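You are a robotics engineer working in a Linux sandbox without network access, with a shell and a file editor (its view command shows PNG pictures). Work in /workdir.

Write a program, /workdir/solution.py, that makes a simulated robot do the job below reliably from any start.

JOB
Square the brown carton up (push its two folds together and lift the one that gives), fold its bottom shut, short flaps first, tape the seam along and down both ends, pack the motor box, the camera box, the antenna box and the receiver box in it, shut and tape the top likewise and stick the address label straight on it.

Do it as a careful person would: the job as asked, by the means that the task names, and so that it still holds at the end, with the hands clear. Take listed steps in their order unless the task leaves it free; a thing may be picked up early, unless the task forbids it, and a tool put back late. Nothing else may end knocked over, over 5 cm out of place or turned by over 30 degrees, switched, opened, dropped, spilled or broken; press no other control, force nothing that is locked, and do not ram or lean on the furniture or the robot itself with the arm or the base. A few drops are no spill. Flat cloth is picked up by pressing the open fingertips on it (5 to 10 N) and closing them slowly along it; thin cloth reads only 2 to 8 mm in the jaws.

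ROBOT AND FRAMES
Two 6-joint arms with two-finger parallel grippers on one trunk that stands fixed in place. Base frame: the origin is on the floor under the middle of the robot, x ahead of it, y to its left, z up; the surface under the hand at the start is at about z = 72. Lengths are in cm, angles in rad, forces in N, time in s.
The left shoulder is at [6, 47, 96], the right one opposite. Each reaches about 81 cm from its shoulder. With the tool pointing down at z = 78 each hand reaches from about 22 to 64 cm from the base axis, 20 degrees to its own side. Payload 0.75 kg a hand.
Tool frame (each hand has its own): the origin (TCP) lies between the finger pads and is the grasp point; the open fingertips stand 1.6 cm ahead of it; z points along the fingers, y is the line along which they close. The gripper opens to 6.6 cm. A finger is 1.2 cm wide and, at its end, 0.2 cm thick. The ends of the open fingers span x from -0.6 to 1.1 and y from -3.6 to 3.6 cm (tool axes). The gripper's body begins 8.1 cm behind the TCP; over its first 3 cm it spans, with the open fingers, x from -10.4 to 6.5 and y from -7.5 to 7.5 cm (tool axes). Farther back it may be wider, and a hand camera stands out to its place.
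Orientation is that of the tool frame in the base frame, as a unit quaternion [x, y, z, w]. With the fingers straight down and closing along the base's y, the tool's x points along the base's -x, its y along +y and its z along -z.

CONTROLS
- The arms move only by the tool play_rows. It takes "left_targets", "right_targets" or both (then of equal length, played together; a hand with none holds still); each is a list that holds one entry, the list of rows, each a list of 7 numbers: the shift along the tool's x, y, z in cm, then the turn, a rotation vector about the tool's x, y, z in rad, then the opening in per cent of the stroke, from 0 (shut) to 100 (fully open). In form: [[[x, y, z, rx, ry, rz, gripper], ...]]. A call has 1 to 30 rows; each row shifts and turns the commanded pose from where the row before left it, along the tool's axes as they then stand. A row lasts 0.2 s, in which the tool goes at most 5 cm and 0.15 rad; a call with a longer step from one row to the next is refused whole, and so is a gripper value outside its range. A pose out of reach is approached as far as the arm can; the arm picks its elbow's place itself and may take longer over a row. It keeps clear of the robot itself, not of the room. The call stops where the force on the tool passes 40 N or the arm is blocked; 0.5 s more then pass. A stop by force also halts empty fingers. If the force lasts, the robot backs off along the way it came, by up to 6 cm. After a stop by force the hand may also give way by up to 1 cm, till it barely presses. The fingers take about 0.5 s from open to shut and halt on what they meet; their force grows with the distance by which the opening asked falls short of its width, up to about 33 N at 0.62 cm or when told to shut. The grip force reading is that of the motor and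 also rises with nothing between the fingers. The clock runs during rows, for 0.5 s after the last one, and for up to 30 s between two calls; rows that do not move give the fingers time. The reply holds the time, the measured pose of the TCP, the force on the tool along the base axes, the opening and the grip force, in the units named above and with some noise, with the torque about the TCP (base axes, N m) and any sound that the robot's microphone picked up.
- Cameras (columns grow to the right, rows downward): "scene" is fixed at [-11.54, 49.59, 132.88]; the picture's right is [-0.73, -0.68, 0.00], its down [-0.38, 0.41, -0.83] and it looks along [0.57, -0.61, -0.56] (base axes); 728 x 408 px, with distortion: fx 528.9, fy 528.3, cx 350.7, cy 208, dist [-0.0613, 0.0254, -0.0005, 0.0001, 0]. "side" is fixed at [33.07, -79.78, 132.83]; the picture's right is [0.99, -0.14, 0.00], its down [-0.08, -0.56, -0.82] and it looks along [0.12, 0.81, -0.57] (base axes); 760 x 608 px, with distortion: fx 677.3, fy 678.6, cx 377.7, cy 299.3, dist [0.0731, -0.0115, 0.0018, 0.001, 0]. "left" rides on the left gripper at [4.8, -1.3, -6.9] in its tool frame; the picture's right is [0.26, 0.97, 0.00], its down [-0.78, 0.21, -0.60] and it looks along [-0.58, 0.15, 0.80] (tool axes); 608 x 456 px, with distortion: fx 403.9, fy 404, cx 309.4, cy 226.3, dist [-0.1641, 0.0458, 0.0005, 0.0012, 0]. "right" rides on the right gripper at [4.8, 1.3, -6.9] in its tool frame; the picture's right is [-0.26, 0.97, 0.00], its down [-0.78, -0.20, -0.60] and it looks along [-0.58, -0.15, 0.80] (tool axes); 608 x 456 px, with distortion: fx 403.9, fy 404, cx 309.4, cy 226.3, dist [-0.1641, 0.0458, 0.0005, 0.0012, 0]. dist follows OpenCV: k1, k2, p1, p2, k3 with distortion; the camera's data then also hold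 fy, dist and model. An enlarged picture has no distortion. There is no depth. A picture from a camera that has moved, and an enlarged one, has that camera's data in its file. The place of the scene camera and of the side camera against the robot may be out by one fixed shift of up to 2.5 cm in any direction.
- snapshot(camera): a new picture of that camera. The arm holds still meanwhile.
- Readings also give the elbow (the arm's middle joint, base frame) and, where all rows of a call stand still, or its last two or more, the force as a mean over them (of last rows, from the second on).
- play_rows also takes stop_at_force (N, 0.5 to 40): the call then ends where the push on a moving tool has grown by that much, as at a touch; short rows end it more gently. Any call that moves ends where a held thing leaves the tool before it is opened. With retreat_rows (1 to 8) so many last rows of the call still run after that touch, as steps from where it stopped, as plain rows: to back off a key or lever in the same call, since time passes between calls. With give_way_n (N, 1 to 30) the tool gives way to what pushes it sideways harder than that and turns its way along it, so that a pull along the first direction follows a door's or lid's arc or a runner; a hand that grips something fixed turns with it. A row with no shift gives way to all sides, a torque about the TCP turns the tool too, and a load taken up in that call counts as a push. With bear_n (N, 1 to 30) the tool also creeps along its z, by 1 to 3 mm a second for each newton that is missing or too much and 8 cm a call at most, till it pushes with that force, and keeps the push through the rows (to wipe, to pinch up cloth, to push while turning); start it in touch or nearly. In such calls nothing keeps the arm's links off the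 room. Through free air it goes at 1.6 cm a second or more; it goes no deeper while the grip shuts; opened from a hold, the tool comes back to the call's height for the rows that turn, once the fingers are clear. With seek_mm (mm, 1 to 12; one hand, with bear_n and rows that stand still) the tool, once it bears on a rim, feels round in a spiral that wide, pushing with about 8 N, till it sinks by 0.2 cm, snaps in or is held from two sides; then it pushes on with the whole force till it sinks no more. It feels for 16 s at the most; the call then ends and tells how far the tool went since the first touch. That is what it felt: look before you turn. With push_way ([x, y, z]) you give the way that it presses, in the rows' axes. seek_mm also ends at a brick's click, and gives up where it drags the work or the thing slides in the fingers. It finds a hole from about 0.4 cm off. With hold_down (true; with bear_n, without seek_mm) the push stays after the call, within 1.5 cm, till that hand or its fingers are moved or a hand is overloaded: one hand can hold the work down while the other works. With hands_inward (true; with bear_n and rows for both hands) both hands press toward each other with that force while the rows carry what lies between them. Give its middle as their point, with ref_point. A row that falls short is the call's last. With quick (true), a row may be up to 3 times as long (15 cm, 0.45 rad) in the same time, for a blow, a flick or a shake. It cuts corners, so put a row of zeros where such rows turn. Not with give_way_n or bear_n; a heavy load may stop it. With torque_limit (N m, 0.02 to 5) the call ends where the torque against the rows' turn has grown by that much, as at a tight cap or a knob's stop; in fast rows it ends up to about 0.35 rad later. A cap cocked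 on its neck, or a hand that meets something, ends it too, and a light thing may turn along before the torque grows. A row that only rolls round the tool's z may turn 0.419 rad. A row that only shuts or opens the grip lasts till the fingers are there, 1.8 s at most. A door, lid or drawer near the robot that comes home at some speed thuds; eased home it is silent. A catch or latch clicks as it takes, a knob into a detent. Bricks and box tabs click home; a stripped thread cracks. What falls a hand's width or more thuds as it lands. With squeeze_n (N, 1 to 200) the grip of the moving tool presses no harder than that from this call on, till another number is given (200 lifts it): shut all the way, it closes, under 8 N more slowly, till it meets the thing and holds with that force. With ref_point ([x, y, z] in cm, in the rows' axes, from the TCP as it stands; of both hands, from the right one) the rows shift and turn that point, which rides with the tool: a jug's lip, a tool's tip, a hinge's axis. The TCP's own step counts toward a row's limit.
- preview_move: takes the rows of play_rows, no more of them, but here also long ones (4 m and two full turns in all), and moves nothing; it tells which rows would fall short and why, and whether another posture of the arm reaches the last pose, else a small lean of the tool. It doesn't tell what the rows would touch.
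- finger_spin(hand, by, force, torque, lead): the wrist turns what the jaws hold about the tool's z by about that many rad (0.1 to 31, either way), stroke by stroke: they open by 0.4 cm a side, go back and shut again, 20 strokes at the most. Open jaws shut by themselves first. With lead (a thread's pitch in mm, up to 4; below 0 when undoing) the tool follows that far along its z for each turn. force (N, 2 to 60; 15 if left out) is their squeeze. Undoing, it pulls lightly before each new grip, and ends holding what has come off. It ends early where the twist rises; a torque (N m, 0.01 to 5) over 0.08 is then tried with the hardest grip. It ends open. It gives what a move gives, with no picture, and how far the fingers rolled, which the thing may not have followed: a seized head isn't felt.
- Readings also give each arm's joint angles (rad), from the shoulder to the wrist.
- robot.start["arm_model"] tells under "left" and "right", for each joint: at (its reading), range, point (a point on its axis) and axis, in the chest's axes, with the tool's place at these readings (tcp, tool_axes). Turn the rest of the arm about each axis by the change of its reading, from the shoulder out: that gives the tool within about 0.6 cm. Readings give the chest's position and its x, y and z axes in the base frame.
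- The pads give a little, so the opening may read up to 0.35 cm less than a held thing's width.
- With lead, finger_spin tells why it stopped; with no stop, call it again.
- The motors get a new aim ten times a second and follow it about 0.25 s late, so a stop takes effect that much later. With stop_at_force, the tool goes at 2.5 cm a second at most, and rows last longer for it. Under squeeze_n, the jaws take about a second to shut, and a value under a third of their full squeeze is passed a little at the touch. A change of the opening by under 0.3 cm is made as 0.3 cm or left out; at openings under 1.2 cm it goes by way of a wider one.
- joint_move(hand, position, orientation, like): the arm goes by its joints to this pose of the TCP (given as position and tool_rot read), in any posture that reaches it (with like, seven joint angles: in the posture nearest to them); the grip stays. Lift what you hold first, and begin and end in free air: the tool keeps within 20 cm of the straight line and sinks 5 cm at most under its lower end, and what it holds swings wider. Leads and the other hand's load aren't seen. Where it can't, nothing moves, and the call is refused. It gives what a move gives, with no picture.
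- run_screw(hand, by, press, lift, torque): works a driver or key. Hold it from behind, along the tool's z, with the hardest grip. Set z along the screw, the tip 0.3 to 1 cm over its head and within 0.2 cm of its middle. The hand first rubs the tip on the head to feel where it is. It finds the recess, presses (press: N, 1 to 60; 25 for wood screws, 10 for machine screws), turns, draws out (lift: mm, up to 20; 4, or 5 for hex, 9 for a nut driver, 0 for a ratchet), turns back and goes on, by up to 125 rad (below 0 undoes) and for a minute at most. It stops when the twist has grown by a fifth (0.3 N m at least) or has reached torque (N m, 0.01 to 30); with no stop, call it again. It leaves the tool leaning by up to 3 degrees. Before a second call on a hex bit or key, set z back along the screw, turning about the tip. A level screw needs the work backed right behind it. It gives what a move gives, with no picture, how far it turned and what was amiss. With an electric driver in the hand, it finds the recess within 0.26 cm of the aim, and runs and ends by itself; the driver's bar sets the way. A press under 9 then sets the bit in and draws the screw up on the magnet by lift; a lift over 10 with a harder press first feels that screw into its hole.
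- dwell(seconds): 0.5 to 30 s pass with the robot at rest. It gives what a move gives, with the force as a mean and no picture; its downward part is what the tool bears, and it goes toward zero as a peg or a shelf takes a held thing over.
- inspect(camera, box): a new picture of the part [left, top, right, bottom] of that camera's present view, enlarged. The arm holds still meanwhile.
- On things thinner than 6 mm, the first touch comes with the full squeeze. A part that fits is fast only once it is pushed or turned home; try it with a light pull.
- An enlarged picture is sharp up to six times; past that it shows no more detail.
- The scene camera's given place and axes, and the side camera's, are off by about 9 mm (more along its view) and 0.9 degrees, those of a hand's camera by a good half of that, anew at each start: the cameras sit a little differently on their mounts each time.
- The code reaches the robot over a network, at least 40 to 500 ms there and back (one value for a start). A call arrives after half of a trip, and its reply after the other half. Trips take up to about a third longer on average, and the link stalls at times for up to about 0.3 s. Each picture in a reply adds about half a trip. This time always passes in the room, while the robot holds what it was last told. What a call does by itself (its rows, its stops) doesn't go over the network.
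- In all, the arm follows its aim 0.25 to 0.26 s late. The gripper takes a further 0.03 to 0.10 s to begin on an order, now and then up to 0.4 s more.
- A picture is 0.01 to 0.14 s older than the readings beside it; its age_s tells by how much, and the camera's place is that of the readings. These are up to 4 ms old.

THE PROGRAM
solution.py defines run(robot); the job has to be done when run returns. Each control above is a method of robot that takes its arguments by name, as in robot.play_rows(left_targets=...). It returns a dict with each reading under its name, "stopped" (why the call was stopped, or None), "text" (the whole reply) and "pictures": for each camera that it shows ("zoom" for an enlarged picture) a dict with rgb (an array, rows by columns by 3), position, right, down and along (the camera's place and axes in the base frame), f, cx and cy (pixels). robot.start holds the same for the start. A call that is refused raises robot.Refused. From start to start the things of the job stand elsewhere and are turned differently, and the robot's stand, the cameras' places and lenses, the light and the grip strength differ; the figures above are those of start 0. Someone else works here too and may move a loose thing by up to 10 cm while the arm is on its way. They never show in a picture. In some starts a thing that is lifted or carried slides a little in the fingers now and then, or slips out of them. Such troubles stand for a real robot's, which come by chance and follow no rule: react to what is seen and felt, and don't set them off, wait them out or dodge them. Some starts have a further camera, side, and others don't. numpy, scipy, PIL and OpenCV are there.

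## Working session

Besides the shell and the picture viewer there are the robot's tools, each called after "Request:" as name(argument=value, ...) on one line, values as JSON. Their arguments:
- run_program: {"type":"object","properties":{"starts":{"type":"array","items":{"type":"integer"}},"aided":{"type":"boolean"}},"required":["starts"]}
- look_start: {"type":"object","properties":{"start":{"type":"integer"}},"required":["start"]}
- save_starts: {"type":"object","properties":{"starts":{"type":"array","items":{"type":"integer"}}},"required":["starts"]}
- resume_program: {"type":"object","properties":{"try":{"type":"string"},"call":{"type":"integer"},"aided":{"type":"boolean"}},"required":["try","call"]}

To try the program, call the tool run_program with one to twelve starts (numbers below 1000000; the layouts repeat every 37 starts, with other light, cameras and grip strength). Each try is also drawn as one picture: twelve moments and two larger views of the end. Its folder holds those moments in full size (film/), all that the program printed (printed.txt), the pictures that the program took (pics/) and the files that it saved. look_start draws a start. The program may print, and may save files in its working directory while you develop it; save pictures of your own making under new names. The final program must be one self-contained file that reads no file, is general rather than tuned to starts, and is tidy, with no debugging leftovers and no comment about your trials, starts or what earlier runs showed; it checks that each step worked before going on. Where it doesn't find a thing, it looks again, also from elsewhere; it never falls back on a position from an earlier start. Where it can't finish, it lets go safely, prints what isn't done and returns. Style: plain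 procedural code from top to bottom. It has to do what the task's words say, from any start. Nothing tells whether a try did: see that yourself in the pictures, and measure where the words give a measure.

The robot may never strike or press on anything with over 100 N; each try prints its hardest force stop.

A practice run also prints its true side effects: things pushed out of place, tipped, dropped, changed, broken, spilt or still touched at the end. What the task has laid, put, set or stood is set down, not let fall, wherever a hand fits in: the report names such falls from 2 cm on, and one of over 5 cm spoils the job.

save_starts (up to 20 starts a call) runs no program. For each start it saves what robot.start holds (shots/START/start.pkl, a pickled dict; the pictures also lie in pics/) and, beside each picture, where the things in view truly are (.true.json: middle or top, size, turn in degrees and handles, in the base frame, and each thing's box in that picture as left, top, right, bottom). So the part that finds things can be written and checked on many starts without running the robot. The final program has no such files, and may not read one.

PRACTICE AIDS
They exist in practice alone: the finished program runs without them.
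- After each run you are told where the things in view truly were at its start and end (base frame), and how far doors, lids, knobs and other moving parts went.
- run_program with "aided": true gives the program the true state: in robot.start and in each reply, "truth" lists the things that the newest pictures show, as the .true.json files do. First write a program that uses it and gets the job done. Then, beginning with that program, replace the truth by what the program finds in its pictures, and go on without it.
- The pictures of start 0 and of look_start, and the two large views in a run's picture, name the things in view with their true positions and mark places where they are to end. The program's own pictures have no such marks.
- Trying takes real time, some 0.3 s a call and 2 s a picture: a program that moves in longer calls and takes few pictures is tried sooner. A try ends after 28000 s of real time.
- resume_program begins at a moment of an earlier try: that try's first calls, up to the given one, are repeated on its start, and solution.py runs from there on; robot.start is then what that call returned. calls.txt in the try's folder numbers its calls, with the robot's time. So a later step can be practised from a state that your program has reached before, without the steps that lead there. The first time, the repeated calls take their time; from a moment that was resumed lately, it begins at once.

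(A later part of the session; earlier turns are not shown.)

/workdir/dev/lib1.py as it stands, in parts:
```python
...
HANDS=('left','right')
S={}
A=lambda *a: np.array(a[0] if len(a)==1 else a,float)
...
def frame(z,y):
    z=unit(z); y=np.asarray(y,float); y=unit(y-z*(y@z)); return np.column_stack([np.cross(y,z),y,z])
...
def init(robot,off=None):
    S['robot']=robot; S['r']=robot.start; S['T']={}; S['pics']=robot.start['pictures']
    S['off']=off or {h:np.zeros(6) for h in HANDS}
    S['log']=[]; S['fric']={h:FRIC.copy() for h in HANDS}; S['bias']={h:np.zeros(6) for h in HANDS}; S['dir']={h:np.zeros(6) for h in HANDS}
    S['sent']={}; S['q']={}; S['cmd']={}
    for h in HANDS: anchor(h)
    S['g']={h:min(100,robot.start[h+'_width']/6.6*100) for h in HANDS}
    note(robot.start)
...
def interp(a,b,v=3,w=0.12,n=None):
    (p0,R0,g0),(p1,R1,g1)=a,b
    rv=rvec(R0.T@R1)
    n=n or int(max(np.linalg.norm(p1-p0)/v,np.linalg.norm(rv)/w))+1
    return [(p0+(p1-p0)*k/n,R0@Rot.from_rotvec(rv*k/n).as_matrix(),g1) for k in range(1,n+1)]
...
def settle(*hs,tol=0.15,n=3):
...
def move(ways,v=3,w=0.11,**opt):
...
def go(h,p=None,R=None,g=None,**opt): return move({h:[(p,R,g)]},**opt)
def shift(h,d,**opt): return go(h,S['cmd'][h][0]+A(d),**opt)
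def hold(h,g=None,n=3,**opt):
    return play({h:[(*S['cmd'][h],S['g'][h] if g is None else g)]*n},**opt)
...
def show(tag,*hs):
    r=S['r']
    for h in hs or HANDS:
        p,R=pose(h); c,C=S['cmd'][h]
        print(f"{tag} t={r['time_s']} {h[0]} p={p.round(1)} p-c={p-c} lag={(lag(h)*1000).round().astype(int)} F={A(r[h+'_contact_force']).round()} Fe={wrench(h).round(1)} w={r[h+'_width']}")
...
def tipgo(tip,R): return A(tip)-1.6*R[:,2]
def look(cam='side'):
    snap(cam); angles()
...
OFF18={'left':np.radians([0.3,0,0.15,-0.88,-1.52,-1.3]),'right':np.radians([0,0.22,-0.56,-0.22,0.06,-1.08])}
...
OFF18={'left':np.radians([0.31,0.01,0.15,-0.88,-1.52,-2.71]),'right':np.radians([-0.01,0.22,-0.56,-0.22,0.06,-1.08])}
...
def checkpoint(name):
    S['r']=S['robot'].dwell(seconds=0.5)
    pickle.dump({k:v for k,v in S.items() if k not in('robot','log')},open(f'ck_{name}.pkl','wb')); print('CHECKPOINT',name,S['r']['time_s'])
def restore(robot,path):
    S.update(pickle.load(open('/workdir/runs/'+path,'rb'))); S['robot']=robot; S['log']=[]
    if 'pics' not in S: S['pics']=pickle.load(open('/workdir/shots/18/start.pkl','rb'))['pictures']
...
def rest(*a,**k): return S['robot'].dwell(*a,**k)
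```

View /workdir/v/a.jpg

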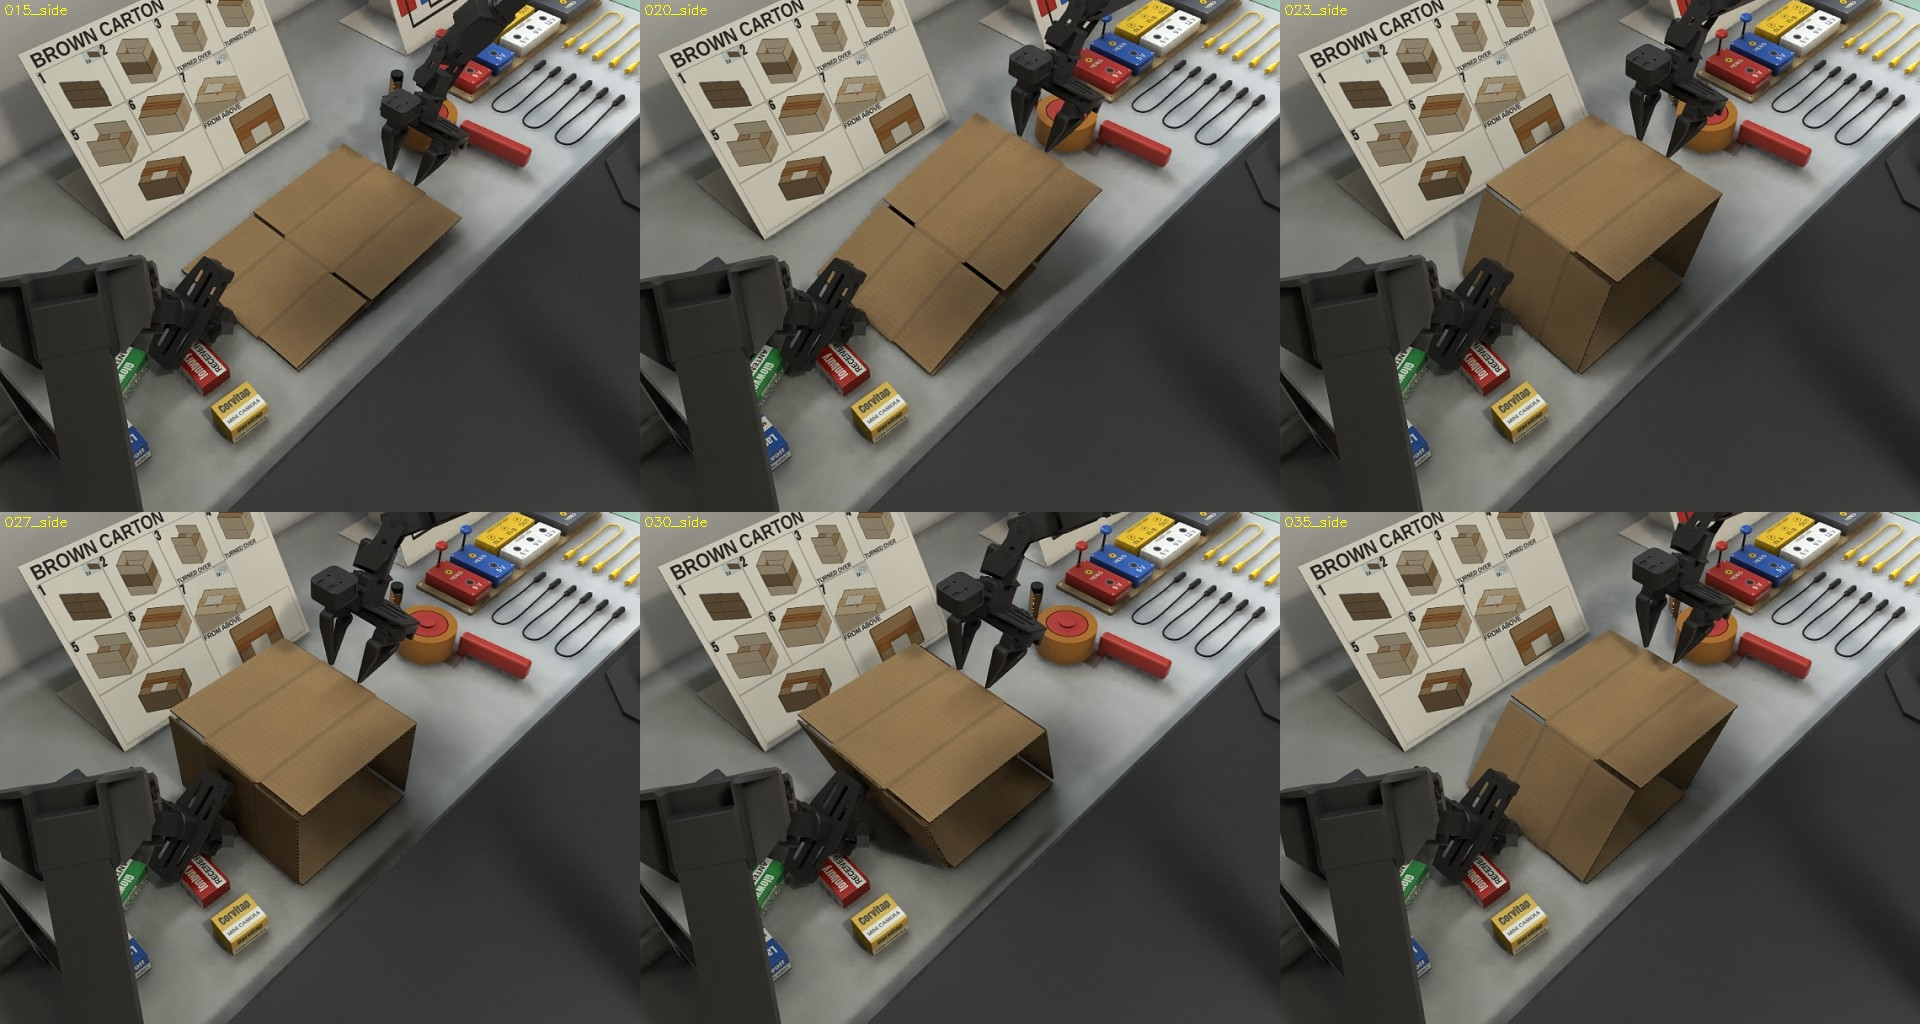

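```bash
cd /workdir; cat > dev/e10.py <<'E'
def main(robot):
    init(robot,OFF18)
    c=S['T']['brown carton']; a=np.radians(c['yaw']); u=A(np.cos(a),np.sin(a),0); v=np.cross(Z,u); o=A(c['centre']); o[2]=72
    t=np.radians(40); RL=frame(u*np.sin(t)-Z*np.cos(t),-u)
    t=np.radians(25); RR=frame(-u*np.sin(t)-Z*np.cos(t),-u); w=3.0; g=w/6.6*100
    tcp=lambda tip: tip-1.6*RR[:,2]+w/2*RR[:,1]
    L=o-12.5*u; Rr=o+28*u
    move({'left':[(tipgo(L+10*Z,RL),RL,0),(tipgo(L+.3*Z,RL),RL,0)],'right':[(tcp(Rr+10*Z),RR,g),(tcp(Rr+.5*Z),RR,g)]},learn=True); show('pre')
    settle(*HANDS); show('settled')
    move({'left':[(S['cmd']['left'][0]+1.3*u,None,None)],'right':[(S['cmd']['right'][0]-3.2*u,None,None)]},v=0.5); show('in'); look()
    def arc(x):
        r=np.interp(x,[0,45,90,150],[14.9,14.7,13.8,13.8]); lead=np.interp(x,[0,45,90,120],[1.1,1.0,0.3,0]); x=np.radians(x)
        return tcp(o+11*u+0.5*Z+r*(np.cos(x)*u+np.sin(x)*Z)-lead*u)
    last=0
    for th in (25,45,65,90):
        move({'right':[(arc(x),None,None) for x in np.linspace(last,th,5)[1:]]},v=1); last=th; show('th%d'%th,'right'); look()
    checkpoint('sq')
    shift('left',-6*u+14*Z); look()
    for th in (105,120,135,150):
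        move({'right':[(arc(x),None,None) for x in np.linspace(last,th,5)[1:]]},v=1); last=th; show('th%d'%th,'right'); look()
    checkpoint('over')
    for th in (120,90):
        move({'right':[(arc(x)+(150-x)/60*1.5*(Z+u),None,None) for x in np.linspace(last,th,5)[1:]]},v=1); last=th; show('th%d'%th,'right'); look()
    shift('right',5*u+2*Z,v=1); look(); shift('right',5*u+4*Z); look()
    checkpoint('free')
E
dev/b dev/lib1.py dev/e10.py; python3 dev/mock.py 18 | grep -i -E "mock|error|unreach"
```

```text
00:32:18
MOCK OK 17 calls 31.6 s
```

Request:
run_program(starts=[18], aided=true)

```text
start 18: the program ran to its end; ended at 50 s after 35 calls; force stops 0; side effects: ct motor on the floor; picture: runs/017_start18/film.png
truly, at the start (base frame, cm): brown carton middle [41.5, -1.5, 72.2], turned -90.0 degrees; motor box middle [36.5, 33.3, 74.0], turned 87.0 degrees; brown carton inside top [37.0, -1.5, 79.8], turned -90.0 degrees; camera box middle [29.5, 20.0, 73.8], turned -96.0 degrees; antenna box middle [44.6, 27.9, 73.4], turned 112.0 degrees; receiver box middle [38.5, 18.8, 73.2], turned -4.0 degrees; address label middle [51.8, 27.0, 79.5], turned -90.0 degrees; brown carton left bottom flap middle [33.0, 2.0, 72.8], turned to 0.0 degrees (shut 90.0, open 0.0); label feeder middle [55.6, 27.0, 75.7], turned -90.0 degrees; brown carton front bottom flap middle [32.6, -1.5, 72.2], turned to 0.0 degrees (shut 90.0, open 0.0); brown carton left wall middle [41.5, 2.0, 72.8], turned to 2.0 degrees (shut 90.0, open 0.0); brown carton back bottom flap middle [32.6, -16.5, 73.1], turned to 0.0 degrees (shut 90.0, open 0.0); brown carton back wall middle [41.5, -16.5, 73.1], turned to 178.0 degrees (shut 90.0, open 0.0); brown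 carton left top flap middle [50.0, 2.0, 72.8], turned to 0.0 degrees (shut 90.0, open 0.0); brown carton front top flap middle [50.4, -1.5, 72.2], turned to 0.0 degrees (shut 90.0, open 0.0); brown carton back top flap middle [50.4, -16.5, 73.1], turned to 0.0 degrees (shut 90.0, open 0.0)
truly, at the end (base frame, cm): brown carton middle [41.9, 3.6, 72.2], turned -91.0 degrees; motor box middle [38.5, 71.7, 2.0], turned 111.0 degrees; brown carton inside top [37.4, 3.7, 79.9], turned -91.0 degrees; camera box middle [26.0, 27.4, 73.8], turned -56.0 degrees; antenna box middle [46.1, 36.2, 73.4], turned 127.0 degrees; receiver box middle [40.5, 33.9, 73.2], turned 1.0 degrees; address label middle [55.4, 36.8, 79.5], turned -93.0 degrees; brown carton left wall middle [41.9, 7.1, 72.8], turned to 2.0 degrees (shut 90.0, open 0.0); brown carton left top flap middle [50.4, 6.9, 72.8], turned to 0.0 degrees (shut 90.0, open 0.0); brown carton left bottom flap middle [33.5, 7.3, 72.8], turned to 0.2 degrees (shut 90.0, open 0.0); brown carton front top flap middle [50.8, 3.4, 72.2], turned to 0.2 degrees (shut 90.0, open 0.0); brown carton front bottom flap middle [33.0, 3.8, 72.2], turned to -0.1 degrees (shut 90.0, open 0.0); brown carton back wall middle [41.6, -11.4, 73.1], turned to 178.0 degrees (shut 90.0, open 0.0); brown carton right top flap middle [50.0, -15.1, 72.4], turned to -0.0 degrees (shut 90.0, open 0.0); brown carton back bottom flap middle [32.7, -11.2, 73.1], turned to 0.4 degrees (shut 90.0, open 0.0); brown carton back top flap middle [50.5, -11.6, 73.1], turned to 0.4 degrees (shut 90.0, open 0.0)
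truly, parts that move: brown carton left bottom flap turns from 90 (shut) to 0 (open) degrees: 0 at the start, 0 to 0.2 on the way, 0.2 at the end; brown carton front bottom flap turns from 90 (shut) to 0 (open) degrees: 0 at the start, -0.1 to 0 on the way, -0.1 at the end; brown carton left wall turns from 90 (shut) to 0 (open) degrees: 2 at the start, 2 to 2 on the way, 2 at the end; brown carton back bottom flap turns from 90 (shut) to 0 (open) degrees: 0 at the start, 0 to 0.4 on the way, 0.4 at the end; brown carton back wall turns from 90 (shut) to 0 (open) degrees: 178 at the start, 178 to 178 on the way, 178 at the end; brown carton left top flap turns from 90 (shut) to 0 (open) degrees: 0 at the start, -1.3 to 0 on the way, 0 at the end; brown carton front top flap turns from 90 (shut) to 0 (open) degrees: 0 at the start, 0 to 1.8 on the way, 0.2 at the end; brown carton back top flap turns from 90 (shut) to 0 (open) degrees: 0 at the start, 0 to 0.4 on the way, 0.4 at the end
13 -3 10] F=[-2. -6. -6.] Fe=[-0.6 -4.8  7.2] w=3.09
   carton [42.2, 0.4, 75.7] -90.0 19 Bb=0 Bt=0 BW=178 Fb=0 Ft=0 Lb=0 Lt=0 LW=2
  stopped: stopped in row 5 (right hand): the held thing left the tool; the commanded pose is now the measured one
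th65 t=17.6 r p=[ 42.9 -21.4  86.9] p-c=[0. 0. 0.] lag=[0 0 0 0 0 0] F=[-2. -2. -0.] Fe=[ 0.  0. -0.] w=2.76
   carton [42.5, 0.8, 76.4] -89.0 23 Bb=0 Bt=0 BW=178 Fb=-0 Ft=-0 Lb=0 Lt=0 LW=2
  stopped: stopped in row 12 (right hand): the arm was blocked; the commanded pose is now the measured one
th90 t=21.7 r p=[ 46.3 -17.3  89. ] p-c=[0. 0. 0.] lag=[0 0 0 0 0 0] F=[-6. -3. -1.] Fe=[ 0.  0. -0.] w=3.52
   carton [44.4, 2.9, 77.4] -85.0 28 Bb=-0 Bt=0 BW=178 Fb=-0 Ft=0.3 Lb=0 Lt=0 LW=2
CHECKPOINT sq 23.5
   carton [44.4, 2.9, 77.5] -85.0 28 Bb=-0 Bt=0 BW=178 Fb=-0 Ft=1.1 Lb=0 Lt=-0.7 LW=2
th105 t=29.3 r p=[42.8 -9.2 88.9] p-c=[ 1.28 -1.14  0.98] lag=[ 25  21   0  30  -2 -21] F=[-14. -20.   9.] Fe=[ 0.3 -3.7  1.6] w=3.46
   carton [41.9, 11.1, 77.4] -88.0 28 Bb=-0 Bt=0 BW=178 Fb=-0 Ft=1.4 Lb=0 Lt=-0.9 LW=2
th120 t=31.4 r p=[43.8 -6.7 87.9] p-c=[ 2.29 -1.8   1.37] lag=[ 46  24   7  30  -9 -18] F=[-12. -22.  14.] Fe=[-1.7 -9.2 12.6] w=3.63
   carton [43.1, 13.9, 77.1] -89.0 26 Bb=-0 Bt=0 BW=178 Fb=-0 Ft=1.7 Lb=0 Lt=-1.2 LW=2
th135 t=33.5 r p=[44.4 -3.8 85.7] p-c=[ 2.88 -1.71  1.37] lag=[ 50  19  10  29   5 -34] F=[-12. -23.  13.] Fe=[ 1.3 -6.2 11.1] w=3.96
   carton [44.2, 17.5, 76.4] -90.0 22 Bb=-0 Bt=0 BW=178 Fb=-0 Ft=1.8 Lb=0 Lt=-1.3 LW=2
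th150 t=35.6 r p=[44.4 -1.6 82.5] p-c=[ 2.93 -1.73  1.02] lag=[ 48  12  13  36   0 -50] F=[-13. -24.  11.] Fe=[ 1.4 -5.8  7.2] w=4.36
   carton [44.9, 20.7, 75.3] -92.0 16 Bb=-0 Bt=0 BW=178 Fb=-0 Ft=1.1 Lb=0 Lt=-0.6 LW=2
CHECKPOINT over 37.4
th120 t=40.7 r p=[41.6 -5.7 87.2] p-c=[ 0.15  0.01 -0.09] lag=[ -6  -2   1  30   8 -32] F=[10. 12. -2.] Fe=[  4.4   6.  -17.1] w=3.41
   carton [41.9, 15.7, 76.6] -91.0 24 Bb=-0 Bt=0 BW=178 Fb=-0 Ft=0.6 Lb=0 Lt=-0.2 LW=2
th90 t=43.5 r p=[ 41.6 -13.2  89.6] p-c=[ 0.14 -0.2  -0.32] lag=[ -5  -3  -3  35  11 -33] F=[12.  9. -2.] Fe=[  5.    5.5 -17.9] w=3.07
   carton [41.9, 7.4, 77.3] -91.0 28 Bb=-0 Bt=0 BW=178 Fb=-0 Ft=0.6 Lb=0 Lt=-0.2 LW=2
  stopped: stopped in row 4 (right hand): the held thing left the tool; the commanded pose is now the measured one
   carton [41.9, 3.8, 77.7] -91.0 30 Bb=-0 Bt=0 BW=178 Fb=-0 Ft=0.6 Lb=0 Lt=-0.2 LW=2
   carton [41.9, 3.6, 72.2] -91.0 0 Bb=0.4 Bt=0.4 BW=178 Fb=-0.1 Ft=0.2 Lb=0.2 Lt=0 LW=2
CHECKPOINT free 49.9
```

```bash
cd /workdir; cat > dev/e10.py <<'E'
def main(robot):
    init(robot,OFF18)
    c=S['T']['brown carton']; a=np.radians(c['yaw']); u=A(np.cos(a),np.sin(a),0); v=np.cross(Z,u); o=A(c['centre']); o[2]=72
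    t=np.radians(42); RL=frame(u*np.sin(t)-Z*np.cos(t),-u)
    t=np.radians(25); RR=frame(-u*np.sin(t)-Z*np.cos(t),-v)
    L=o-12.5*u; Rr=o+28*u
    move({'left':[(tipgo(L+10*Z,RL),RL,0),(tipgo(L+.3*Z,RL),RL,0)],'right':[(tipgo(Rr+10*Z,RR),RR,80),(tipgo(Rr+.7*Z,RR),RR,80)]},learn=True)
    settle(*HANDS); show('settled')
    move({'left':[(S['cmd']['left'][0]+1.3*u,None,None)],'right':[(S['cmd']['right'][0]-1.3*u,None,None)]},v=0.5); show('in')
    checkpoint('in')
    for k in range(5):
        move({'left':[(S['cmd']['left'][0]+0.7*u,None,None)],'right':[(S['cmd']['right'][0]-1.0*u+0.5*Z,None,None)]},v=0.5); show('push'); look()
        if S['T']['brown carton left wall']['now']>15: break
    checkpoint('pop')
E
dev/b dev/lib1.py dev/e10.py; python3 dev/mock.py 18 | grep -i -E "mock|error|unreach"
```

```text
00:33:56
MOCK OK 9 calls 13.2 s
```

Request:
run_program(starts=[18], aided=true)

```text
start 18: the program ran to its end; ended at 21 s after 17 calls; force stops 0; side effects: ct carton is still touched; ct receiver is still touched; picture: runs/018_start18/film.png
truly, at the start (base frame, cm): brown carton middle [41.5, -1.5, 72.2], turned -90.0 degrees; motor box middle [36.5, 33.3, 74.0], turned 87.0 degrees; brown carton inside top [37.0, -1.5, 79.8], turned -90.0 degrees; camera box middle [29.5, 20.0, 73.8], turned -96.0 degrees; antenna box middle [44.6, 27.9, 73.4], turned 112.0 degrees; receiver box middle [38.5, 18.8, 73.2], turned -4.0 degrees; address label middle [51.8, 27.0, 79.5], turned -90.0 degrees; brown carton left bottom flap middle [33.0, 2.0, 72.8], turned to 0.0 degrees (shut 90.0, open 0.0); label feeder middle [55.6, 27.0, 75.7], turned -90.0 degrees; brown carton front bottom flap middle [32.6, -1.5, 72.2], turned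 to 0.0 degrees (shut 90.0, open 0.0); brown carton left wall middle [41.5, 2.0, 72.8], turned to 2.0 degrees (shut 90.0, open 0.0); brown carton back bottom flap middle [32.6, -16.5, 73.1], turned to 0.0 degrees (shut 90.0, open 0.0); brown carton back wall middle [41.5, -16.5, 73.1], turned to 178.0 degrees (shut 90.0, open 0.0); brown carton left top flap middle [50.0, 2.0, 72.8], turned to 0.0 degrees (shut 90.0, open 0.0); brown carton front top flap middle [50.4, -1.5, 72.2], turned to 0.0 degrees (shut 90.0, open 0.0); brown carton back top flap middle [50.4, -16.5, 73.1], turned to 0.0 degrees (shut 90.0, open 0.0)
truly, at the end (base frame, cm): brown carton middle [41.4, -3.8, 72.2], turned -89.0 degrees; motor box middle [36.5, 33.3, 74.0], turned 87.0 degrees; brown carton inside top [36.9, -3.9, 79.8], turned -89.0 degrees; camera box middle [29.5, 20.0, 73.8], turned -96.0 degrees; antenna box middle [44.6, 27.9, 73.4], turned 112.0 degrees; receiver box middle [38.8, 16.1, 73.2], turned -5.0 degrees; address label middle [51.8, 27.0, 79.5], turned -90.0 degrees; brown carton back wall middle [41.6, -18.8, 73.1], turned to 178.0 degrees (shut 90.0, open 0.0); brown carton left wall middle [41.3, -0.3, 72.8], turned to 2.0 degrees (shut 90.0, open 0.0); brown carton back bottom flap middle [32.8, -19.0, 73.1], turned to 0.0 degrees (shut 90.0, open 0.0); brown carton back top flap middle [50.5, -18.6, 73.1], turned to 0.0 degrees (shut 90.0, open 0.0); brown carton left top flap middle [49.8, -0.1, 72.8], turned to 0.0 degrees (shut 90.0, open 0.0); brown carton left bottom flap middle [32.8, -0.4, 72.8], turned to 0.0 degrees (shut 90.0, open 0.0); brown carton front top flap middle [50.2, -3.6, 72.2], turned to 0.0 degrees (shut 90.0, open 0.0); brown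 carton front bottom flap middle [32.5, -4.0, 72.2], turned to 0.0 degrees (shut 90.0, open 0.0); red tape gun middle [43.9, -42.8, 74.9], turned 5.0 degrees
truly, parts that move: brown carton left bottom flap turns from 90 (shut) to 0 (open) degrees: 0 at the start, 0 to 0 on the way, 0 at the end; brown carton front bottom flap turns from 90 (shut) to 0 (open) degrees: 0 at the start, 0 to 0 on the way, 0 at the end; brown carton left wall turns from 90 (shut) to 0 (open) degrees: 2 at the start, 2 to 2 on the way, 2 at the end; brown carton back bottom flap turns from 90 (shut) to 0 (open) degrees: 0 at the start, 0 to 0 on the way, 0 at the end; brown carton back wall turns from 90 (shut) to 0 (open) degrees: 178 at the start, 178 to 178 on the way, 178 at the end; brown carton left top flap turns from 90 (shut) to 0 (open) degrees: 0 at the start, 0 to 0 on the way, 0 at the end; brown carton front top flap turns from 90 (shut) to 0 (open) degrees: 0 at the start, 0 to 0 on the way, 0 at the end; brown carton back top flap turns from 90 (shut) to 0 (open) degrees: 0 at the start, 0 to 0 on the way, 0 at the end
settled t=7.6 l p=[41.2 12.1 73.4] p-c=[-0.31  0.   -0.13] lag=[-3  0 -3 10 -1  9] F=[-4.  2.  1.] Fe=[-1.   0.5 -0.6] w=0.0
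settled t=7.6 r p=[ 41.4 -30.   74.2] p-c=[-0.06  0.16  0.09] lag=[ -1   1  -1 -10  -5  21] F=[ 4.  0. -2.] Fe=[-0.4  0.   3.5] w=5.3
in t=9.0 l p=[41.6 11.4 73.4] p-c=[ 0.06  0.65 -0.11] lag=[ 12   3  -7  22  -3 -37] F=[-11.  10.  11.] Fe=[-2.2  4.1  2.2] w=0.0
in t=9.0 r p=[ 41.4 -28.8  74.2] p-c=[-0.07  0.07  0.09] lag=[ -3   6  -9 -12   9  21] F=[-8. -4.  6.] Fe=[ 2.3  1.6 -2.3] w=5.3
CHECKPOINT in 10.3
push t=11.8 l p=[41.9 11.1 73.4] p-c=[ 0.36  0.99 -0.1 ] lag=[ 21   4  -8  23  -5 -35] F=[-15.  15.  15.] Fe=[-2.6  6.   4.4] w=0.0
push t=11.8 r p=[ 41.4 -28.1  74.6] p-c=[-0.12 -0.23 -0.01] lag=[ 3  4 -7  4  3  6] F=[-2. -2. -8.] Fe=[ 0.3 -0.3 -0.9] w=5.3
   carton [41.5, -1.2, 72.2] -90.0 0 Bb=0 Bt=0 BW=178 Fb=0 Ft=0 Lb=0 Lt=0 LW=2
push t=13.7 l p=[42.2 10.5 73.4] p-c=[ 0.73  1.15 -0.11] lag=[ 27   2  -3  26  -2 -42] F=[-9. 12. 13.] Fe=[-2.1  6.5  3.7] w=0.0
push t=13.7 r p=[ 41.2 -26.9  75.2] p-c=[-0.28 -0.01  0.08] lag=[-1  6 -9 -4 -2 15] F=[-3. -0. -8.] Fe=[-0.4 -0.1  1.8] w=5.3
   carton [41.3, -1.7, 72.2] -89.0 0 Bb=0 Bt=0 BW=178 Fb=0 Ft=0 Lb=0 Lt=0 LW=2
push t=15.6 l p=[42.   9.6 73.4] p-c=[ 0.5   0.89 -0.12] lag=[ 20   2  -4  20  -3 -36] F=[-12.  13.  13.] Fe=[-1.8  5.   3.1] w=0.0
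push t=15.6 r p=[ 41.2 -25.8  75.7] p-c=[-0.29  0.08  0.01] lag=[-4  3 -6 -2 -1  9] F=[-3. -1. -9.] Fe=[-0.3  0.4 -0.2] w=5.3
   carton [41.3, -2.6, 72.2] -89.0 0 Bb=0 Bt=0 BW=178 Fb=0 Ft=0 Lb=0 Lt=0 LW=2
push t=17.4 l p=[42.2  9.1 73.4] p-c=[ 0.75  1.15 -0.11] lag=[ 27   3  -5  18  -3 -34] F=[-9. 11.  8.] Fe=[-1.7  6.1  4.4] w=0.0
push t=17.4 r p=[ 41.3 -25.   76.1] p-c=[-0.24 -0.1  -0.01] lag=[ 1  3 -6  2 -4 10] F=[-3. -1. -8.] Fe=[-1.  -0.7  1.7] w=5.3
   carton [41.3, -3.1, 72.2] -89.0 0 Bb=0 Bt=0 BW=178 Fb=0 Ft=0 Lb=0 Lt=0 LW=2
push t=19.3 l p=[42.4  8.5 73.4] p-c=[ 0.91  1.19 -0.11] lag=[ 29   1  -2  21  -4 -38] F=[-8. 10.  8.] Fe=[-2.   6.8  4.8] w=0.0
push t=19.3 r p=[ 41.3 -24.   76.6] p-c=[-0.23 -0.16 -0.05] lag=[ 1  3 -7  2 -1 11] F=[-2. -0. -8.] Fe=[-0.5 -0.5  0.8] w=5.3
   carton [41.4, -3.7, 72.2] -89.0 0 Bb=0 Bt=0 BW=178 Fb=0 Ft=0 Lb=0 Lt=0 LW=2
CHECKPOINT pop 21.1
```

```bash
cd /workdir; cat > dev/e10.py <<'E'
def main(robot):
    init(robot,OFF18)
    c=S['T']['brown carton']; a=np.radians(c['yaw']); u=A(np.cos(a),np.sin(a),0); v=np.cross(Z,u); o=A(c['centre']); o[2]=72
    t=np.radians(38); RL=frame(u*np.sin(t)-Z*np.cos(t),-u)
    t=np.radians(25); RR=frame(-u*np.sin(t)-Z*np.cos(t),-v)
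    L=o-12.5*u+1.5*v; Rr=o+28*u+1.5*v
    move({'left':[(tipgo(L+10*Z,RL),RL,0),(tipgo(L+.5*Z,RL),RL,0)],'right':[(tipgo(Rr+10*Z,RR),RR,80),(tipgo(Rr+.6*Z,RR),RR,80)]},learn=True)
    settle(*HANDS); show('settled')
    move({'left':[(S['cmd']['left'][0]+1.3*u,None,None)],'right':[(S['cmd']['right'][0]-2.3*u,None,None)]},v=0.5); show('in')
    checkpoint('in')
    for k in range(5):
        move({'left':[(S['cmd']['left'][0]+0.8*u,None,None)],'right':[(S['cmd']['right'][0]-0.8*u+0.3*k*Z,None,None)]},v=0.5); show('push'); look()
        if S['T']['brown carton left wall']['now']>15: break
    checkpoint('pop')
E
dev/b dev/lib1.py dev/e10.py; python3 dev/mock.py 18 | grep -i -E "mock|error|unreach"
```

```text
00:35:07
MOCK OK 9 calls 13.0 s
```

Request:
run_program(starts=[18], aided=true)

```text
start 18: the program ran to its end; ended at 21 s after 17 calls; force stops 0; side effects: ct carton is still touched; ct carton right is still touched; ct carton back is still touched; ct carton left is still touched; ct carton back top is still touched; picture: runs/019_start18/film.png
truly, at the start (base frame, cm): brown carton middle [41.5, -1.5, 72.2], turned -90.0 degrees; motor box middle [36.5, 33.3, 74.0], turned 87.0 degrees; brown carton inside top [37.0, -1.5, 79.8], turned -90.0 degrees; camera box middle [29.5, 20.0, 73.8], turned -96.0 degrees; antenna box middle [44.6, 27.9, 73.4], turned 112.0 degrees; receiver box middle [38.5, 18.8, 73.2], turned -4.0 degrees; address label middle [51.8, 27.0, 79.5], turned -90.0 degrees; brown carton left bottom flap middle [33.0, 2.0, 72.8], turned to 0.0 degrees (shut 90.0, open 0.0); label feeder middle [55.6, 27.0, 75.7], turned -90.0 degrees; brown carton front bottom flap middle [32.6, -1.5, 72.2], turned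 to 0.0 degrees (shut 90.0, open 0.0); brown carton left wall middle [41.5, 2.0, 72.8], turned to 2.0 degrees (shut 90.0, open 0.0); brown carton back bottom flap middle [32.6, -16.5, 73.1], turned to 0.0 degrees (shut 90.0, open 0.0); brown carton back wall middle [41.5, -16.5, 73.1], turned to 178.0 degrees (shut 90.0, open 0.0); brown carton left top flap middle [50.0, 2.0, 72.8], turned to 0.0 degrees (shut 90.0, open 0.0); brown carton front top flap middle [50.4, -1.5, 72.2], turned to 0.0 degrees (shut 90.0, open 0.0); brown carton back top flap middle [50.4, -16.5, 73.1], turned to 0.0 degrees (shut 90.0, open 0.0)
truly, at the end (base frame, cm): brown carton middle [43.6, -1.6, 72.2], turned -95.0 degrees; motor box middle [36.5, 33.3, 74.0], turned 87.0 degrees; brown carton inside top [39.2, -1.2, 79.8], turned -95.0 degrees; camera box middle [29.5, 20.0, 73.8], turned -96.0 degrees; antenna box middle [44.6, 27.9, 73.4], turned 112.0 degrees; receiver box middle [38.5, 18.8, 73.2], turned -4.0 degrees; address label middle [51.8, 27.0, 79.5], turned -90.0 degrees; brown carton left wall middle [43.9, 2.1, 73.9], turned to 10.3 degrees (shut 90.0, open 0.0); brown carton right wall middle [42.1, -19.9, 73.5], turned to 10.3 degrees (shut 90.0, open 0.0); brown carton right top flap middle [50.6, -20.6, 73.5], turned to -0.1 degrees (shut 90.0, open 0.0); brown carton left top flap middle [52.4, 1.4, 73.9], turned to 0.0 degrees (shut 90.0, open 0.0); brown carton back wall middle [42.4, -16.3, 75.2], turned to 169.7 degrees (shut 90.0, open 0.0); brown carton left bottom flap middle [35.5, 2.8, 73.9], turned to 0.0 degrees (shut 90.0, open 0.0); brown carton back top flap middle [51.3, -17.0, 75.2], turned to -0.0 degrees (shut 90.0, open 0.0); brown carton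 right bottom flap middle [33.6, -19.2, 73.5], turned to -0.0 degrees (shut 90.0, open 0.0); red tape gun middle [43.9, -42.8, 74.9], turned 5.0 degrees
truly, parts that move: brown carton left bottom flap turns from 90 (shut) to 0 (open) degrees: 0 at the start, 0 to 0 on the way, 0 at the end; brown carton front bottom flap turns from 90 (shut) to 0 (open) degrees: 0 at the start, 0 to 0 on the way, 0 at the end; brown carton left wall turns from 90 (shut) to 0 (open) degrees: 2 at the start, 2 to 10.3 on the way, 10.3 at the end; brown carton back bottom flap turns from 90 (shut) to 0 (open) degrees: 0 at the start, 0 to 0 on the way, 0 at the end; brown carton back wall turns from 90 (shut) to 0 (open) degrees: 178 at the start, 169.7 to 178 on the way, 169.7 at the end; brown carton left top flap turns from 90 (shut) to 0 (open) degrees: 0 at the start, 0 to 0 on the way, 0 at the end; brown carton front top flap turns from 90 (shut) to 0 (open) degrees: 0 at the start, 0 to 0 on the way, 0 at the end; brown carton back top flap turns from 90 (shut) to 0 (open) degrees: 0 at the start, 0 to 0 on the way, -0 at the end
settled t=7.6 l p=[42.9 11.9 73.8] p-c=[-0.11 -0.04  0.01] lag=[ 1 -1  1 -2 -8  7] F=[-4.  3. -0.] Fe=[-1.5  1.5  3.4] w=0.0
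settled t=7.6 r p=[ 43.  -30.3  74. ] p-c=[ 0.05 -0.12 -0.03] lag=[ 1  0  0  6  4 -7] F=[-4. -1. -1.] Fe=[ 0.4  0.  -2.2] w=5.3
in t=9.4 l p=[43.2 10.9 73.8] p-c=[0.24 0.26 0.07] lag=[ 6  3  0  8  1 -4] F=[-9.  7.  6.] Fe=[-0.3  1.1  0. ] w=0.0
in t=9.4 r p=[ 43.1 -28.1  74.2] p-c=[ 0.13 -0.25  0.14] lag=[ 7  6 -6 -8  4 14] F=[-10.  -5.   5.] Fe=[ 1.1 -0.5  2.2] w=5.3
CHECKPOINT in 10.7
push t=11.9 l p=[43.8 10.9 73.7] p-c=[ 0.77  1.02 -0.1 ] lag=[23  1 -2 15  2 -4] F=[-10.  12.   8.] Fe=[-0.2  3.7  1.7] w=0.0
push t=11.9 r p=[ 43.5 -28.1  74.3] p-c=[ 0.54 -1.02  0.21] lag=[26  8 -6 -2  6  8] F=[-10.  -9.   8.] Fe=[ 1.2 -3.3  6.5] w=5.3
   carton [41.8, -1.1, 72.2] -91.0 0 Bb=0 Bt=0 BW=178 Fb=0 Ft=0 Lb=0 Lt=0 LW=2
push t=13.7 l p=[44.3 10.7 73.7] p-c=[ 1.35  1.66 -0.11] lag=[38  2 -4 16  4  1] F=[-11.  14.  10.] Fe=[0.4 5.4 3.4] w=0.0
push t=13.7 r p=[ 43.8 -28.2  74.3] p-c=[ 0.78 -1.89 -0.02] lag=[45  4 -6 14  6 23] F=[ -5. -10.  -5.] Fe=[ 1.  -6.1  8. ] w=5.3
   carton [42.1, -1.2, 72.2] -93.0 0 Bb=0 Bt=0 BW=178 Fb=0 Ft=0 Lb=0 Lt=0 LW=2
push t=15.4 l p=[44.8 10.6 73.6] p-c=[ 1.83  2.35 -0.12] lag=[55  4 -9 13  2 11] F=[-12.  19.  11.] Fe=[0.1 8.2 7.5] w=0.0
push t=15.4 r p=[ 43.6 -28.2  74.4] p-c=[ 0.64 -2.75 -0.55] lag=[ 62  -5 -13  19   5  35] F=[ -4. -14. -10.] Fe=[ 0.9 -8.8 12.2] w=5.3
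   carton [42.5, -1.3, 72.2] -94.0 0 Bb=0 Bt=0 BW=177.3 Fb=0 Ft=0 Lb=0 Lt=0 LW=2.7
push t=17.4 l p=[45.4 10.5 73.6] p-c=[ 2.44  3.05 -0.11] lag=[ 71   7 -13  14   5  15] F=[-14.  24.  13.] Fe=[0.8 9.8 9.1] w=0.0
push t=17.4 r p=[ 44.  -28.2  75.2] p-c=[ 0.99 -3.57 -0.7 ] lag=[ 83  -8 -11  25  -1  44] F=[ -5. -17.  -9.] Fe=[ -0.1 -12.5  18.9] w=5.3
   carton [43.0, -1.4, 72.2] -94.0 0 Bb=0 Bt=0 BW=174.3 Fb=0 Ft=0 Lb=0 Lt=0 LW=5.6 Rb=-0
push t=19.2 l p=[46.2 10.4 73.7] p-c=[ 3.16  3.72 -0.1 ] lag=[ 88   6 -10  20   2  13] F=[-14.  27.  14.] Fe=[ 0.  13.3 12.7] w=0.0
push t=19.2 r p=[ 44.4 -28.3  76.4] p-c=[ 1.39 -4.37 -0.67] lag=[102  -6 -12  33  -3  46] F=[ -4. -21.  -7.] Fe=[ -0.5 -15.5  23.7] w=5.32
   carton [43.6, -1.6, 72.2] -95.0 0 Bb=0 Bt=0 BW=169.9 Fb=0 Ft=0 Lb=0 Lt=0 LW=10.1 Rb=-0
CHECKPOINT pop 21.0
```

```bash
cd /workdir; grep dwell runs/019_start18/calls.txt; cat >> dev/lib1.py <<'E'
def carton():
    c=S['T']['brown carton']; a=np.radians(c['yaw']); u=A(np.cos(a),np.sin(a),0); o=A(c['centre']); o[2]=72
    return o,u,np.cross(Z,u)
def wall(): return S['T']['brown carton left wall']['now']
E
cat > dev/e11.py <<'E'
def main(robot):
    restore(robot,'019_start18/ck_pop.pkl')
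    o,u,v=carton(); RL=S['cmd']['left'][1]; RR=S['cmd']['right'][1]
    o=o-1.5*v*0
    def arc(x,r=14.9,lead=1.0,back=0):
        x=np.radians(x); return tipgo(o+11*u+0.5*Z+r*(np.cos(x)*u+np.sin(x)*Z)-(lead+back)*u,RR)
    move({'left':[(tipgo(o-10.5*u+.5*Z,RL),None,None)],'right':[(arc(45,14.7),None,None)]},v=0.7); show('45'); look()
    move({'right':[(arc(x,14.5),None,None) for x in np.linspace(45,88,6)[1:]]},v=1); show('88'); look()
    checkpoint('sq')
    move({'right':[(arc(x,14.5,-1),None,None) for x in (75,60,45,35)]},v=1); shift('right',3*u+3*Z); look()
    checkpoint('rest')
    o,u,v=carton(); th=wall()
    go('right',arc(th,14.9,0,2)+4*Z,learn=True); go('right',arc(th,14.9,0,2)+0.5*Z); show('top','right'); look()
    for x in (th+5,th+15,th+30,88):
        go('right',arc(x,14.9,1,2)-0.3*Z,v=0.7); show('top%d'%x,'right'); look()
    checkpoint('top')
E
dev/b dev/lib1.py dev/e11.py; python3 dev/mock.py 18 019_start18/ck_pop.pkl| grep -i -E "mock|error|unreach"
```

```text
6 10.7 s dwell
17 21.0 s dwell
00:36:18
MOCK OK 10 calls 42.8 s
```

Request:
resume_program(try="019_start18", call=17, aided=true)

```text
start 18: the program ran to its end; ended at 52 s after 21 calls; force stops 0; side effects: ct carton left is still touched; picture: runs/020_start18/film.png
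truly, at the start (base frame, cm): brown carton middle [41.5, -1.5, 72.2], turned -90.0 degrees; motor box middle [36.5, 33.3, 74.0], turned 87.0 degrees; brown carton inside top [37.0, -1.5, 79.8], turned -90.0 degrees; camera box middle [29.5, 20.0, 73.8], turned -96.0 degrees; antenna box middle [44.6, 27.9, 73.4], turned 112.0 degrees; receiver box middle [38.5, 18.8, 73.2], turned -4.0 degrees; address label middle [51.8, 27.0, 79.5], turned -90.0 degrees; brown carton left bottom flap middle [33.0, 2.0, 72.8], turned to 0.0 degrees (shut 90.0, open 0.0); label feeder middle [55.6, 27.0, 75.7], turned -90.0 degrees; brown carton front bottom flap middle [32.6, -1.5, 72.2], turned to 0.0 degrees (shut 90.0, open 0.0); brown carton left wall middle [41.5, 2.0, 72.8], turned to 2.0 degrees (shut 90.0, open 0.0); brown carton back bottom flap middle [32.6, -16.5, 73.1], turned to 0.0 degrees (shut 90.0, open 0.0); brown carton back wall middle [41.5, -16.5, 73.1], turned to 178.0 degrees (shut 90.0, open 0.0); brown carton left top flap middle [50.0, 2.0, 72.8], turned to 0.0 degrees (shut 90.0, open 0.0); brown carton front top flap middle [50.4, -1.5, 72.2], turned to 0.0 degrees (shut 90.0, open 0.0); brown carton back top flap middle [50.4, -16.5, 73.1], turned to 0.0 degrees (shut 90.0, open 0.0)
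truly, at the end (base frame, cm): brown carton middle [41.6, -2.0, 72.2], turned -97.0 degrees; motor box middle [36.5, 33.3, 74.0], turned 87.0 degrees; brown carton inside top [37.2, -1.5, 79.9], turned -97.0 degrees; camera box middle [29.5, 20.0, 73.8], turned -96.0 degrees; antenna box middle [44.6, 27.9, 73.4], turned 112.0 degrees; receiver box middle [38.5, 18.8, 73.2], turned -4.0 degrees; address label middle [51.8, 27.0, 79.5], turned -90.0 degrees; brown carton left wall middle [42.2, 2.8, 76.8], turned to 33.5 degrees (shut 90.0, open 0.0); brown carton back wall middle [40.1, -14.4, 80.8], turned to 146.5 degrees (shut 90.0, open 0.0); brown carton left top flap middle [50.7, 1.7, 76.8], turned to 0.0 degrees (shut 90.0, open 0.0); brown carton back bottom flap middle [31.3, -13.3, 80.8], turned to 0.0 degrees (shut 90.0, open 0.0); brown carton back top flap middle [48.9, -15.5, 80.8], turned to 0.0 degrees (shut 90.0, open 0.0); brown carton left bottom flap middle [33.8, 3.8, 76.8], turned to 0.0 degrees (shut 90.0, open 0.0); brown carton front top flap middle [50.4, -3.1, 72.2], turned to 0.0 degrees (shut 90.0, open 0.0); brown carton front bottom flap middle [32.8, -0.9, 72.3], turned to 0.5 degrees (shut 90.0, open 0.0); brown carton right bottom flap middle [31.1, -18.2, 76.3], turned to -0.0 degrees (shut 90.0, open 0.0)
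truly, parts that move: brown carton left bottom flap turns from 90 (shut) to 0 (open) degrees: 0 at the start, 0 to 0 on the way, 0 at the end; brown carton front bottom flap turns from 90 (shut) to 0 (open) degrees: 0 at the start, 0 to 0.5 on the way, 0.5 at the end; brown carton left wall turns from 90 (shut) to 0 (open) degrees: 2 at the start, 2 to 88 on the way, 33.5 at the end; brown carton back bottom flap turns from 90 (shut) to 0 (open) degrees: 0 at the start, 0 to 0 on the way, 0 at the end; brown carton back wall turns from 90 (shut) to 0 (open) degrees: 178 at the start, 92 to 178 on the way, 146.5 at the end; brown carton left top flap turns from 90 (shut) to 0 (open) degrees: 0 at the start, 0 to 0 on the way, 0 at the end; brown carton front top flap turns from 90 (shut) to 0 (open) degrees: 0 at the start, 0 to 0 on the way, 0 at the end; brown carton back top flap turns from 90 (shut) to 0 (open) degrees: 0 at the start, 0 to 0 on the way, 0 at the end
45 t=24.1 l p=[45.5 11.  73.6] p-c=[ 0.98  1.2  -0.2 ] lag=[30 -5  2  5 -5 14] F=[ 13.  -4. -10.] Fe=[-0.8  5.2  6. ] w=0.0
45 t=24.1 r p=[ 42.3 -23.7  84.3] p-c=[ 0.46 -1.08 -0.06] lag=[26  3 -5  8  0 -4] F=[-1. -5. -8.] Fe=[ 0.  -3.9  6.5] w=5.3
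   carton [42.3, -1.0, 72.2] -97.0 0 Bb=0 Bt=-0 BW=135.7 Fb=0 Ft=0 Lb=0 Lt=0 LW=44.3 Rb=-0
88 t=28.4 l p=[45.3 10.9 73.5] p-c=[ 0.78  1.08 -0.22] lag=[25 -4  2 12 -4  3] F=[ 2.  5. -2.] Fe=[-1.1  4.7  4.2] w=0.0
88 t=28.4 r p=[ 43.5 -14.   88.8] p-c=[ 0.78 -1.25  0.34] lag=[27 12 -5 14 -7 -7] F=[-13. -13.   2.] Fe=[-1.2 -5.2  6.9] w=5.32
   carton [42.1, -1.2, 72.3] -97.0 0 Bb=0 Bt=0 BW=92 Fb=0 Ft=0 Lb=0 Lt=0 LW=88 Rb=-0 Rt=-0.1 RW=88
CHECKPOINT sq 30.2
   carton [41.6, -1.9, 72.2] -97.0 0 Bb=0 Bt=0 BW=145.6 Fb=0.5 Ft=0 Lb=0 Lt=0 LW=34.4 Rb=-0 Rt=-0.1 RW=88
CHECKPOINT rest 37.5
top t=40.1 r p=[ 39.  -23.7  83.1] p-c=[-0.03 -0.01  0.23] lag=[-2  9 -4  5  3 -2] F=[3. 0. 5.] Fe=[ 0.4  0.6 -2.6] w=5.3
   carton [41.6, -2.0, 72.2] -97.0 0 Bb=0 Bt=0 BW=145.8 Fb=0.5 Ft=0 Lb=0 Lt=0 LW=34.2 Rb=-0 Rt=-0.1 RW=88
top39 t=42.0 r p=[ 39.2 -22.   83.2] p-c=[-0.04 -0.07  0.1 ] lag=[ 2  5 -6 -5  3  6] F=[-10.  -4.   2.] Fe=[0.5 0.1 1.1] w=5.3
   carton [41.6, -2.0, 72.2] -97.0 0 Bb=0 Bt=0 BW=146.5 Fb=0.5 Ft=0 Lb=0 Lt=0 LW=33.5 Rb=-0 Rt=-0.1 RW=88
top49 t=44.1 r p=[ 39.2 -20.3  84.8] p-c=[-0.21 -0.2  -0.17] lag=[ 0  2 -9  4  3 -2] F=[-1. -0. -8.] Fe=[ 0.6  0.5 -1.8] w=5.3
   carton [41.6, -2.0, 72.2] -97.0 0 Bb=0 Bt=0 BW=146.5 Fb=0.5 Ft=0 Lb=0 Lt=0 LW=33.5 Rb=-0 Rt=-0.1 RW=88
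top64 t=46.6 r p=[ 39.7 -17.1  87.2] p-c=[-0.1  -0.2   0.07] lag=[ 1  6 -5  6 -3 -4] F=[-10.  -6.  -0.] Fe=[-0.7 -0.9  0.2] w=5.3
   carton [41.6, -2.0, 72.2] -97.0 0 Bb=0 Bt=0 BW=146.5 Fb=0.5 Ft=0 Lb=0 Lt=0 LW=33.5 Rb=-0 Rt=-0.1 RW=88
top88 t=49.7 r p=[ 40.5 -11.3  88.7] p-c=[-0.04 -0.25  0.12] lag=[ 0  9 -9 11  4 -9] F=[-10.  -8.   1.] Fe=[ 0.9  0.8 -3.2] w=5.3
   carton [41.6, -2.0, 72.2] -97.0 0 Bb=0 Bt=0 BW=146.5 Fb=0.5 Ft=0 Lb=0 Lt=0 LW=33.5 Rb=-0 Rt=-0.1 RW=88
CHECKPOINT top 51.4
```

```bash
cd /workdir; grep dwell runs/020_start18/calls.txt; cat > dev/e12.py <<'E'
def main(robot):
    restore(robot,'020_start18/ck_sq.pkl')
    o,u,v=carton(); RL=S['cmd']['left'][1]; RR=S['cmd']['right'][1]
    def arc(x,r=14.9,lead=1.0,back=0):
        x=np.radians(x); return tipgo(o+11*u+0.5*Z+r*(np.cos(x)*u+np.sin(x)*Z)-(lead+back)*u,RR)
    for k in range(2):
        rest(seconds=30); hold('right'); show('held','right'); look()
    move({'right':[(arc(x,14.5,-1),None,None) for x in (75,60,45,35)]},v=1); shift('right',3*u+3*Z); look()
    rest(seconds=30); look()
E
dev/b dev/lib1.py dev/e12.py
```

```text
6 10.7 s dwell
17 21.0 s dwell
22 30.2 s dwell
26 37.5 s dwell
38 51.4 s dwell
00:37:41
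```

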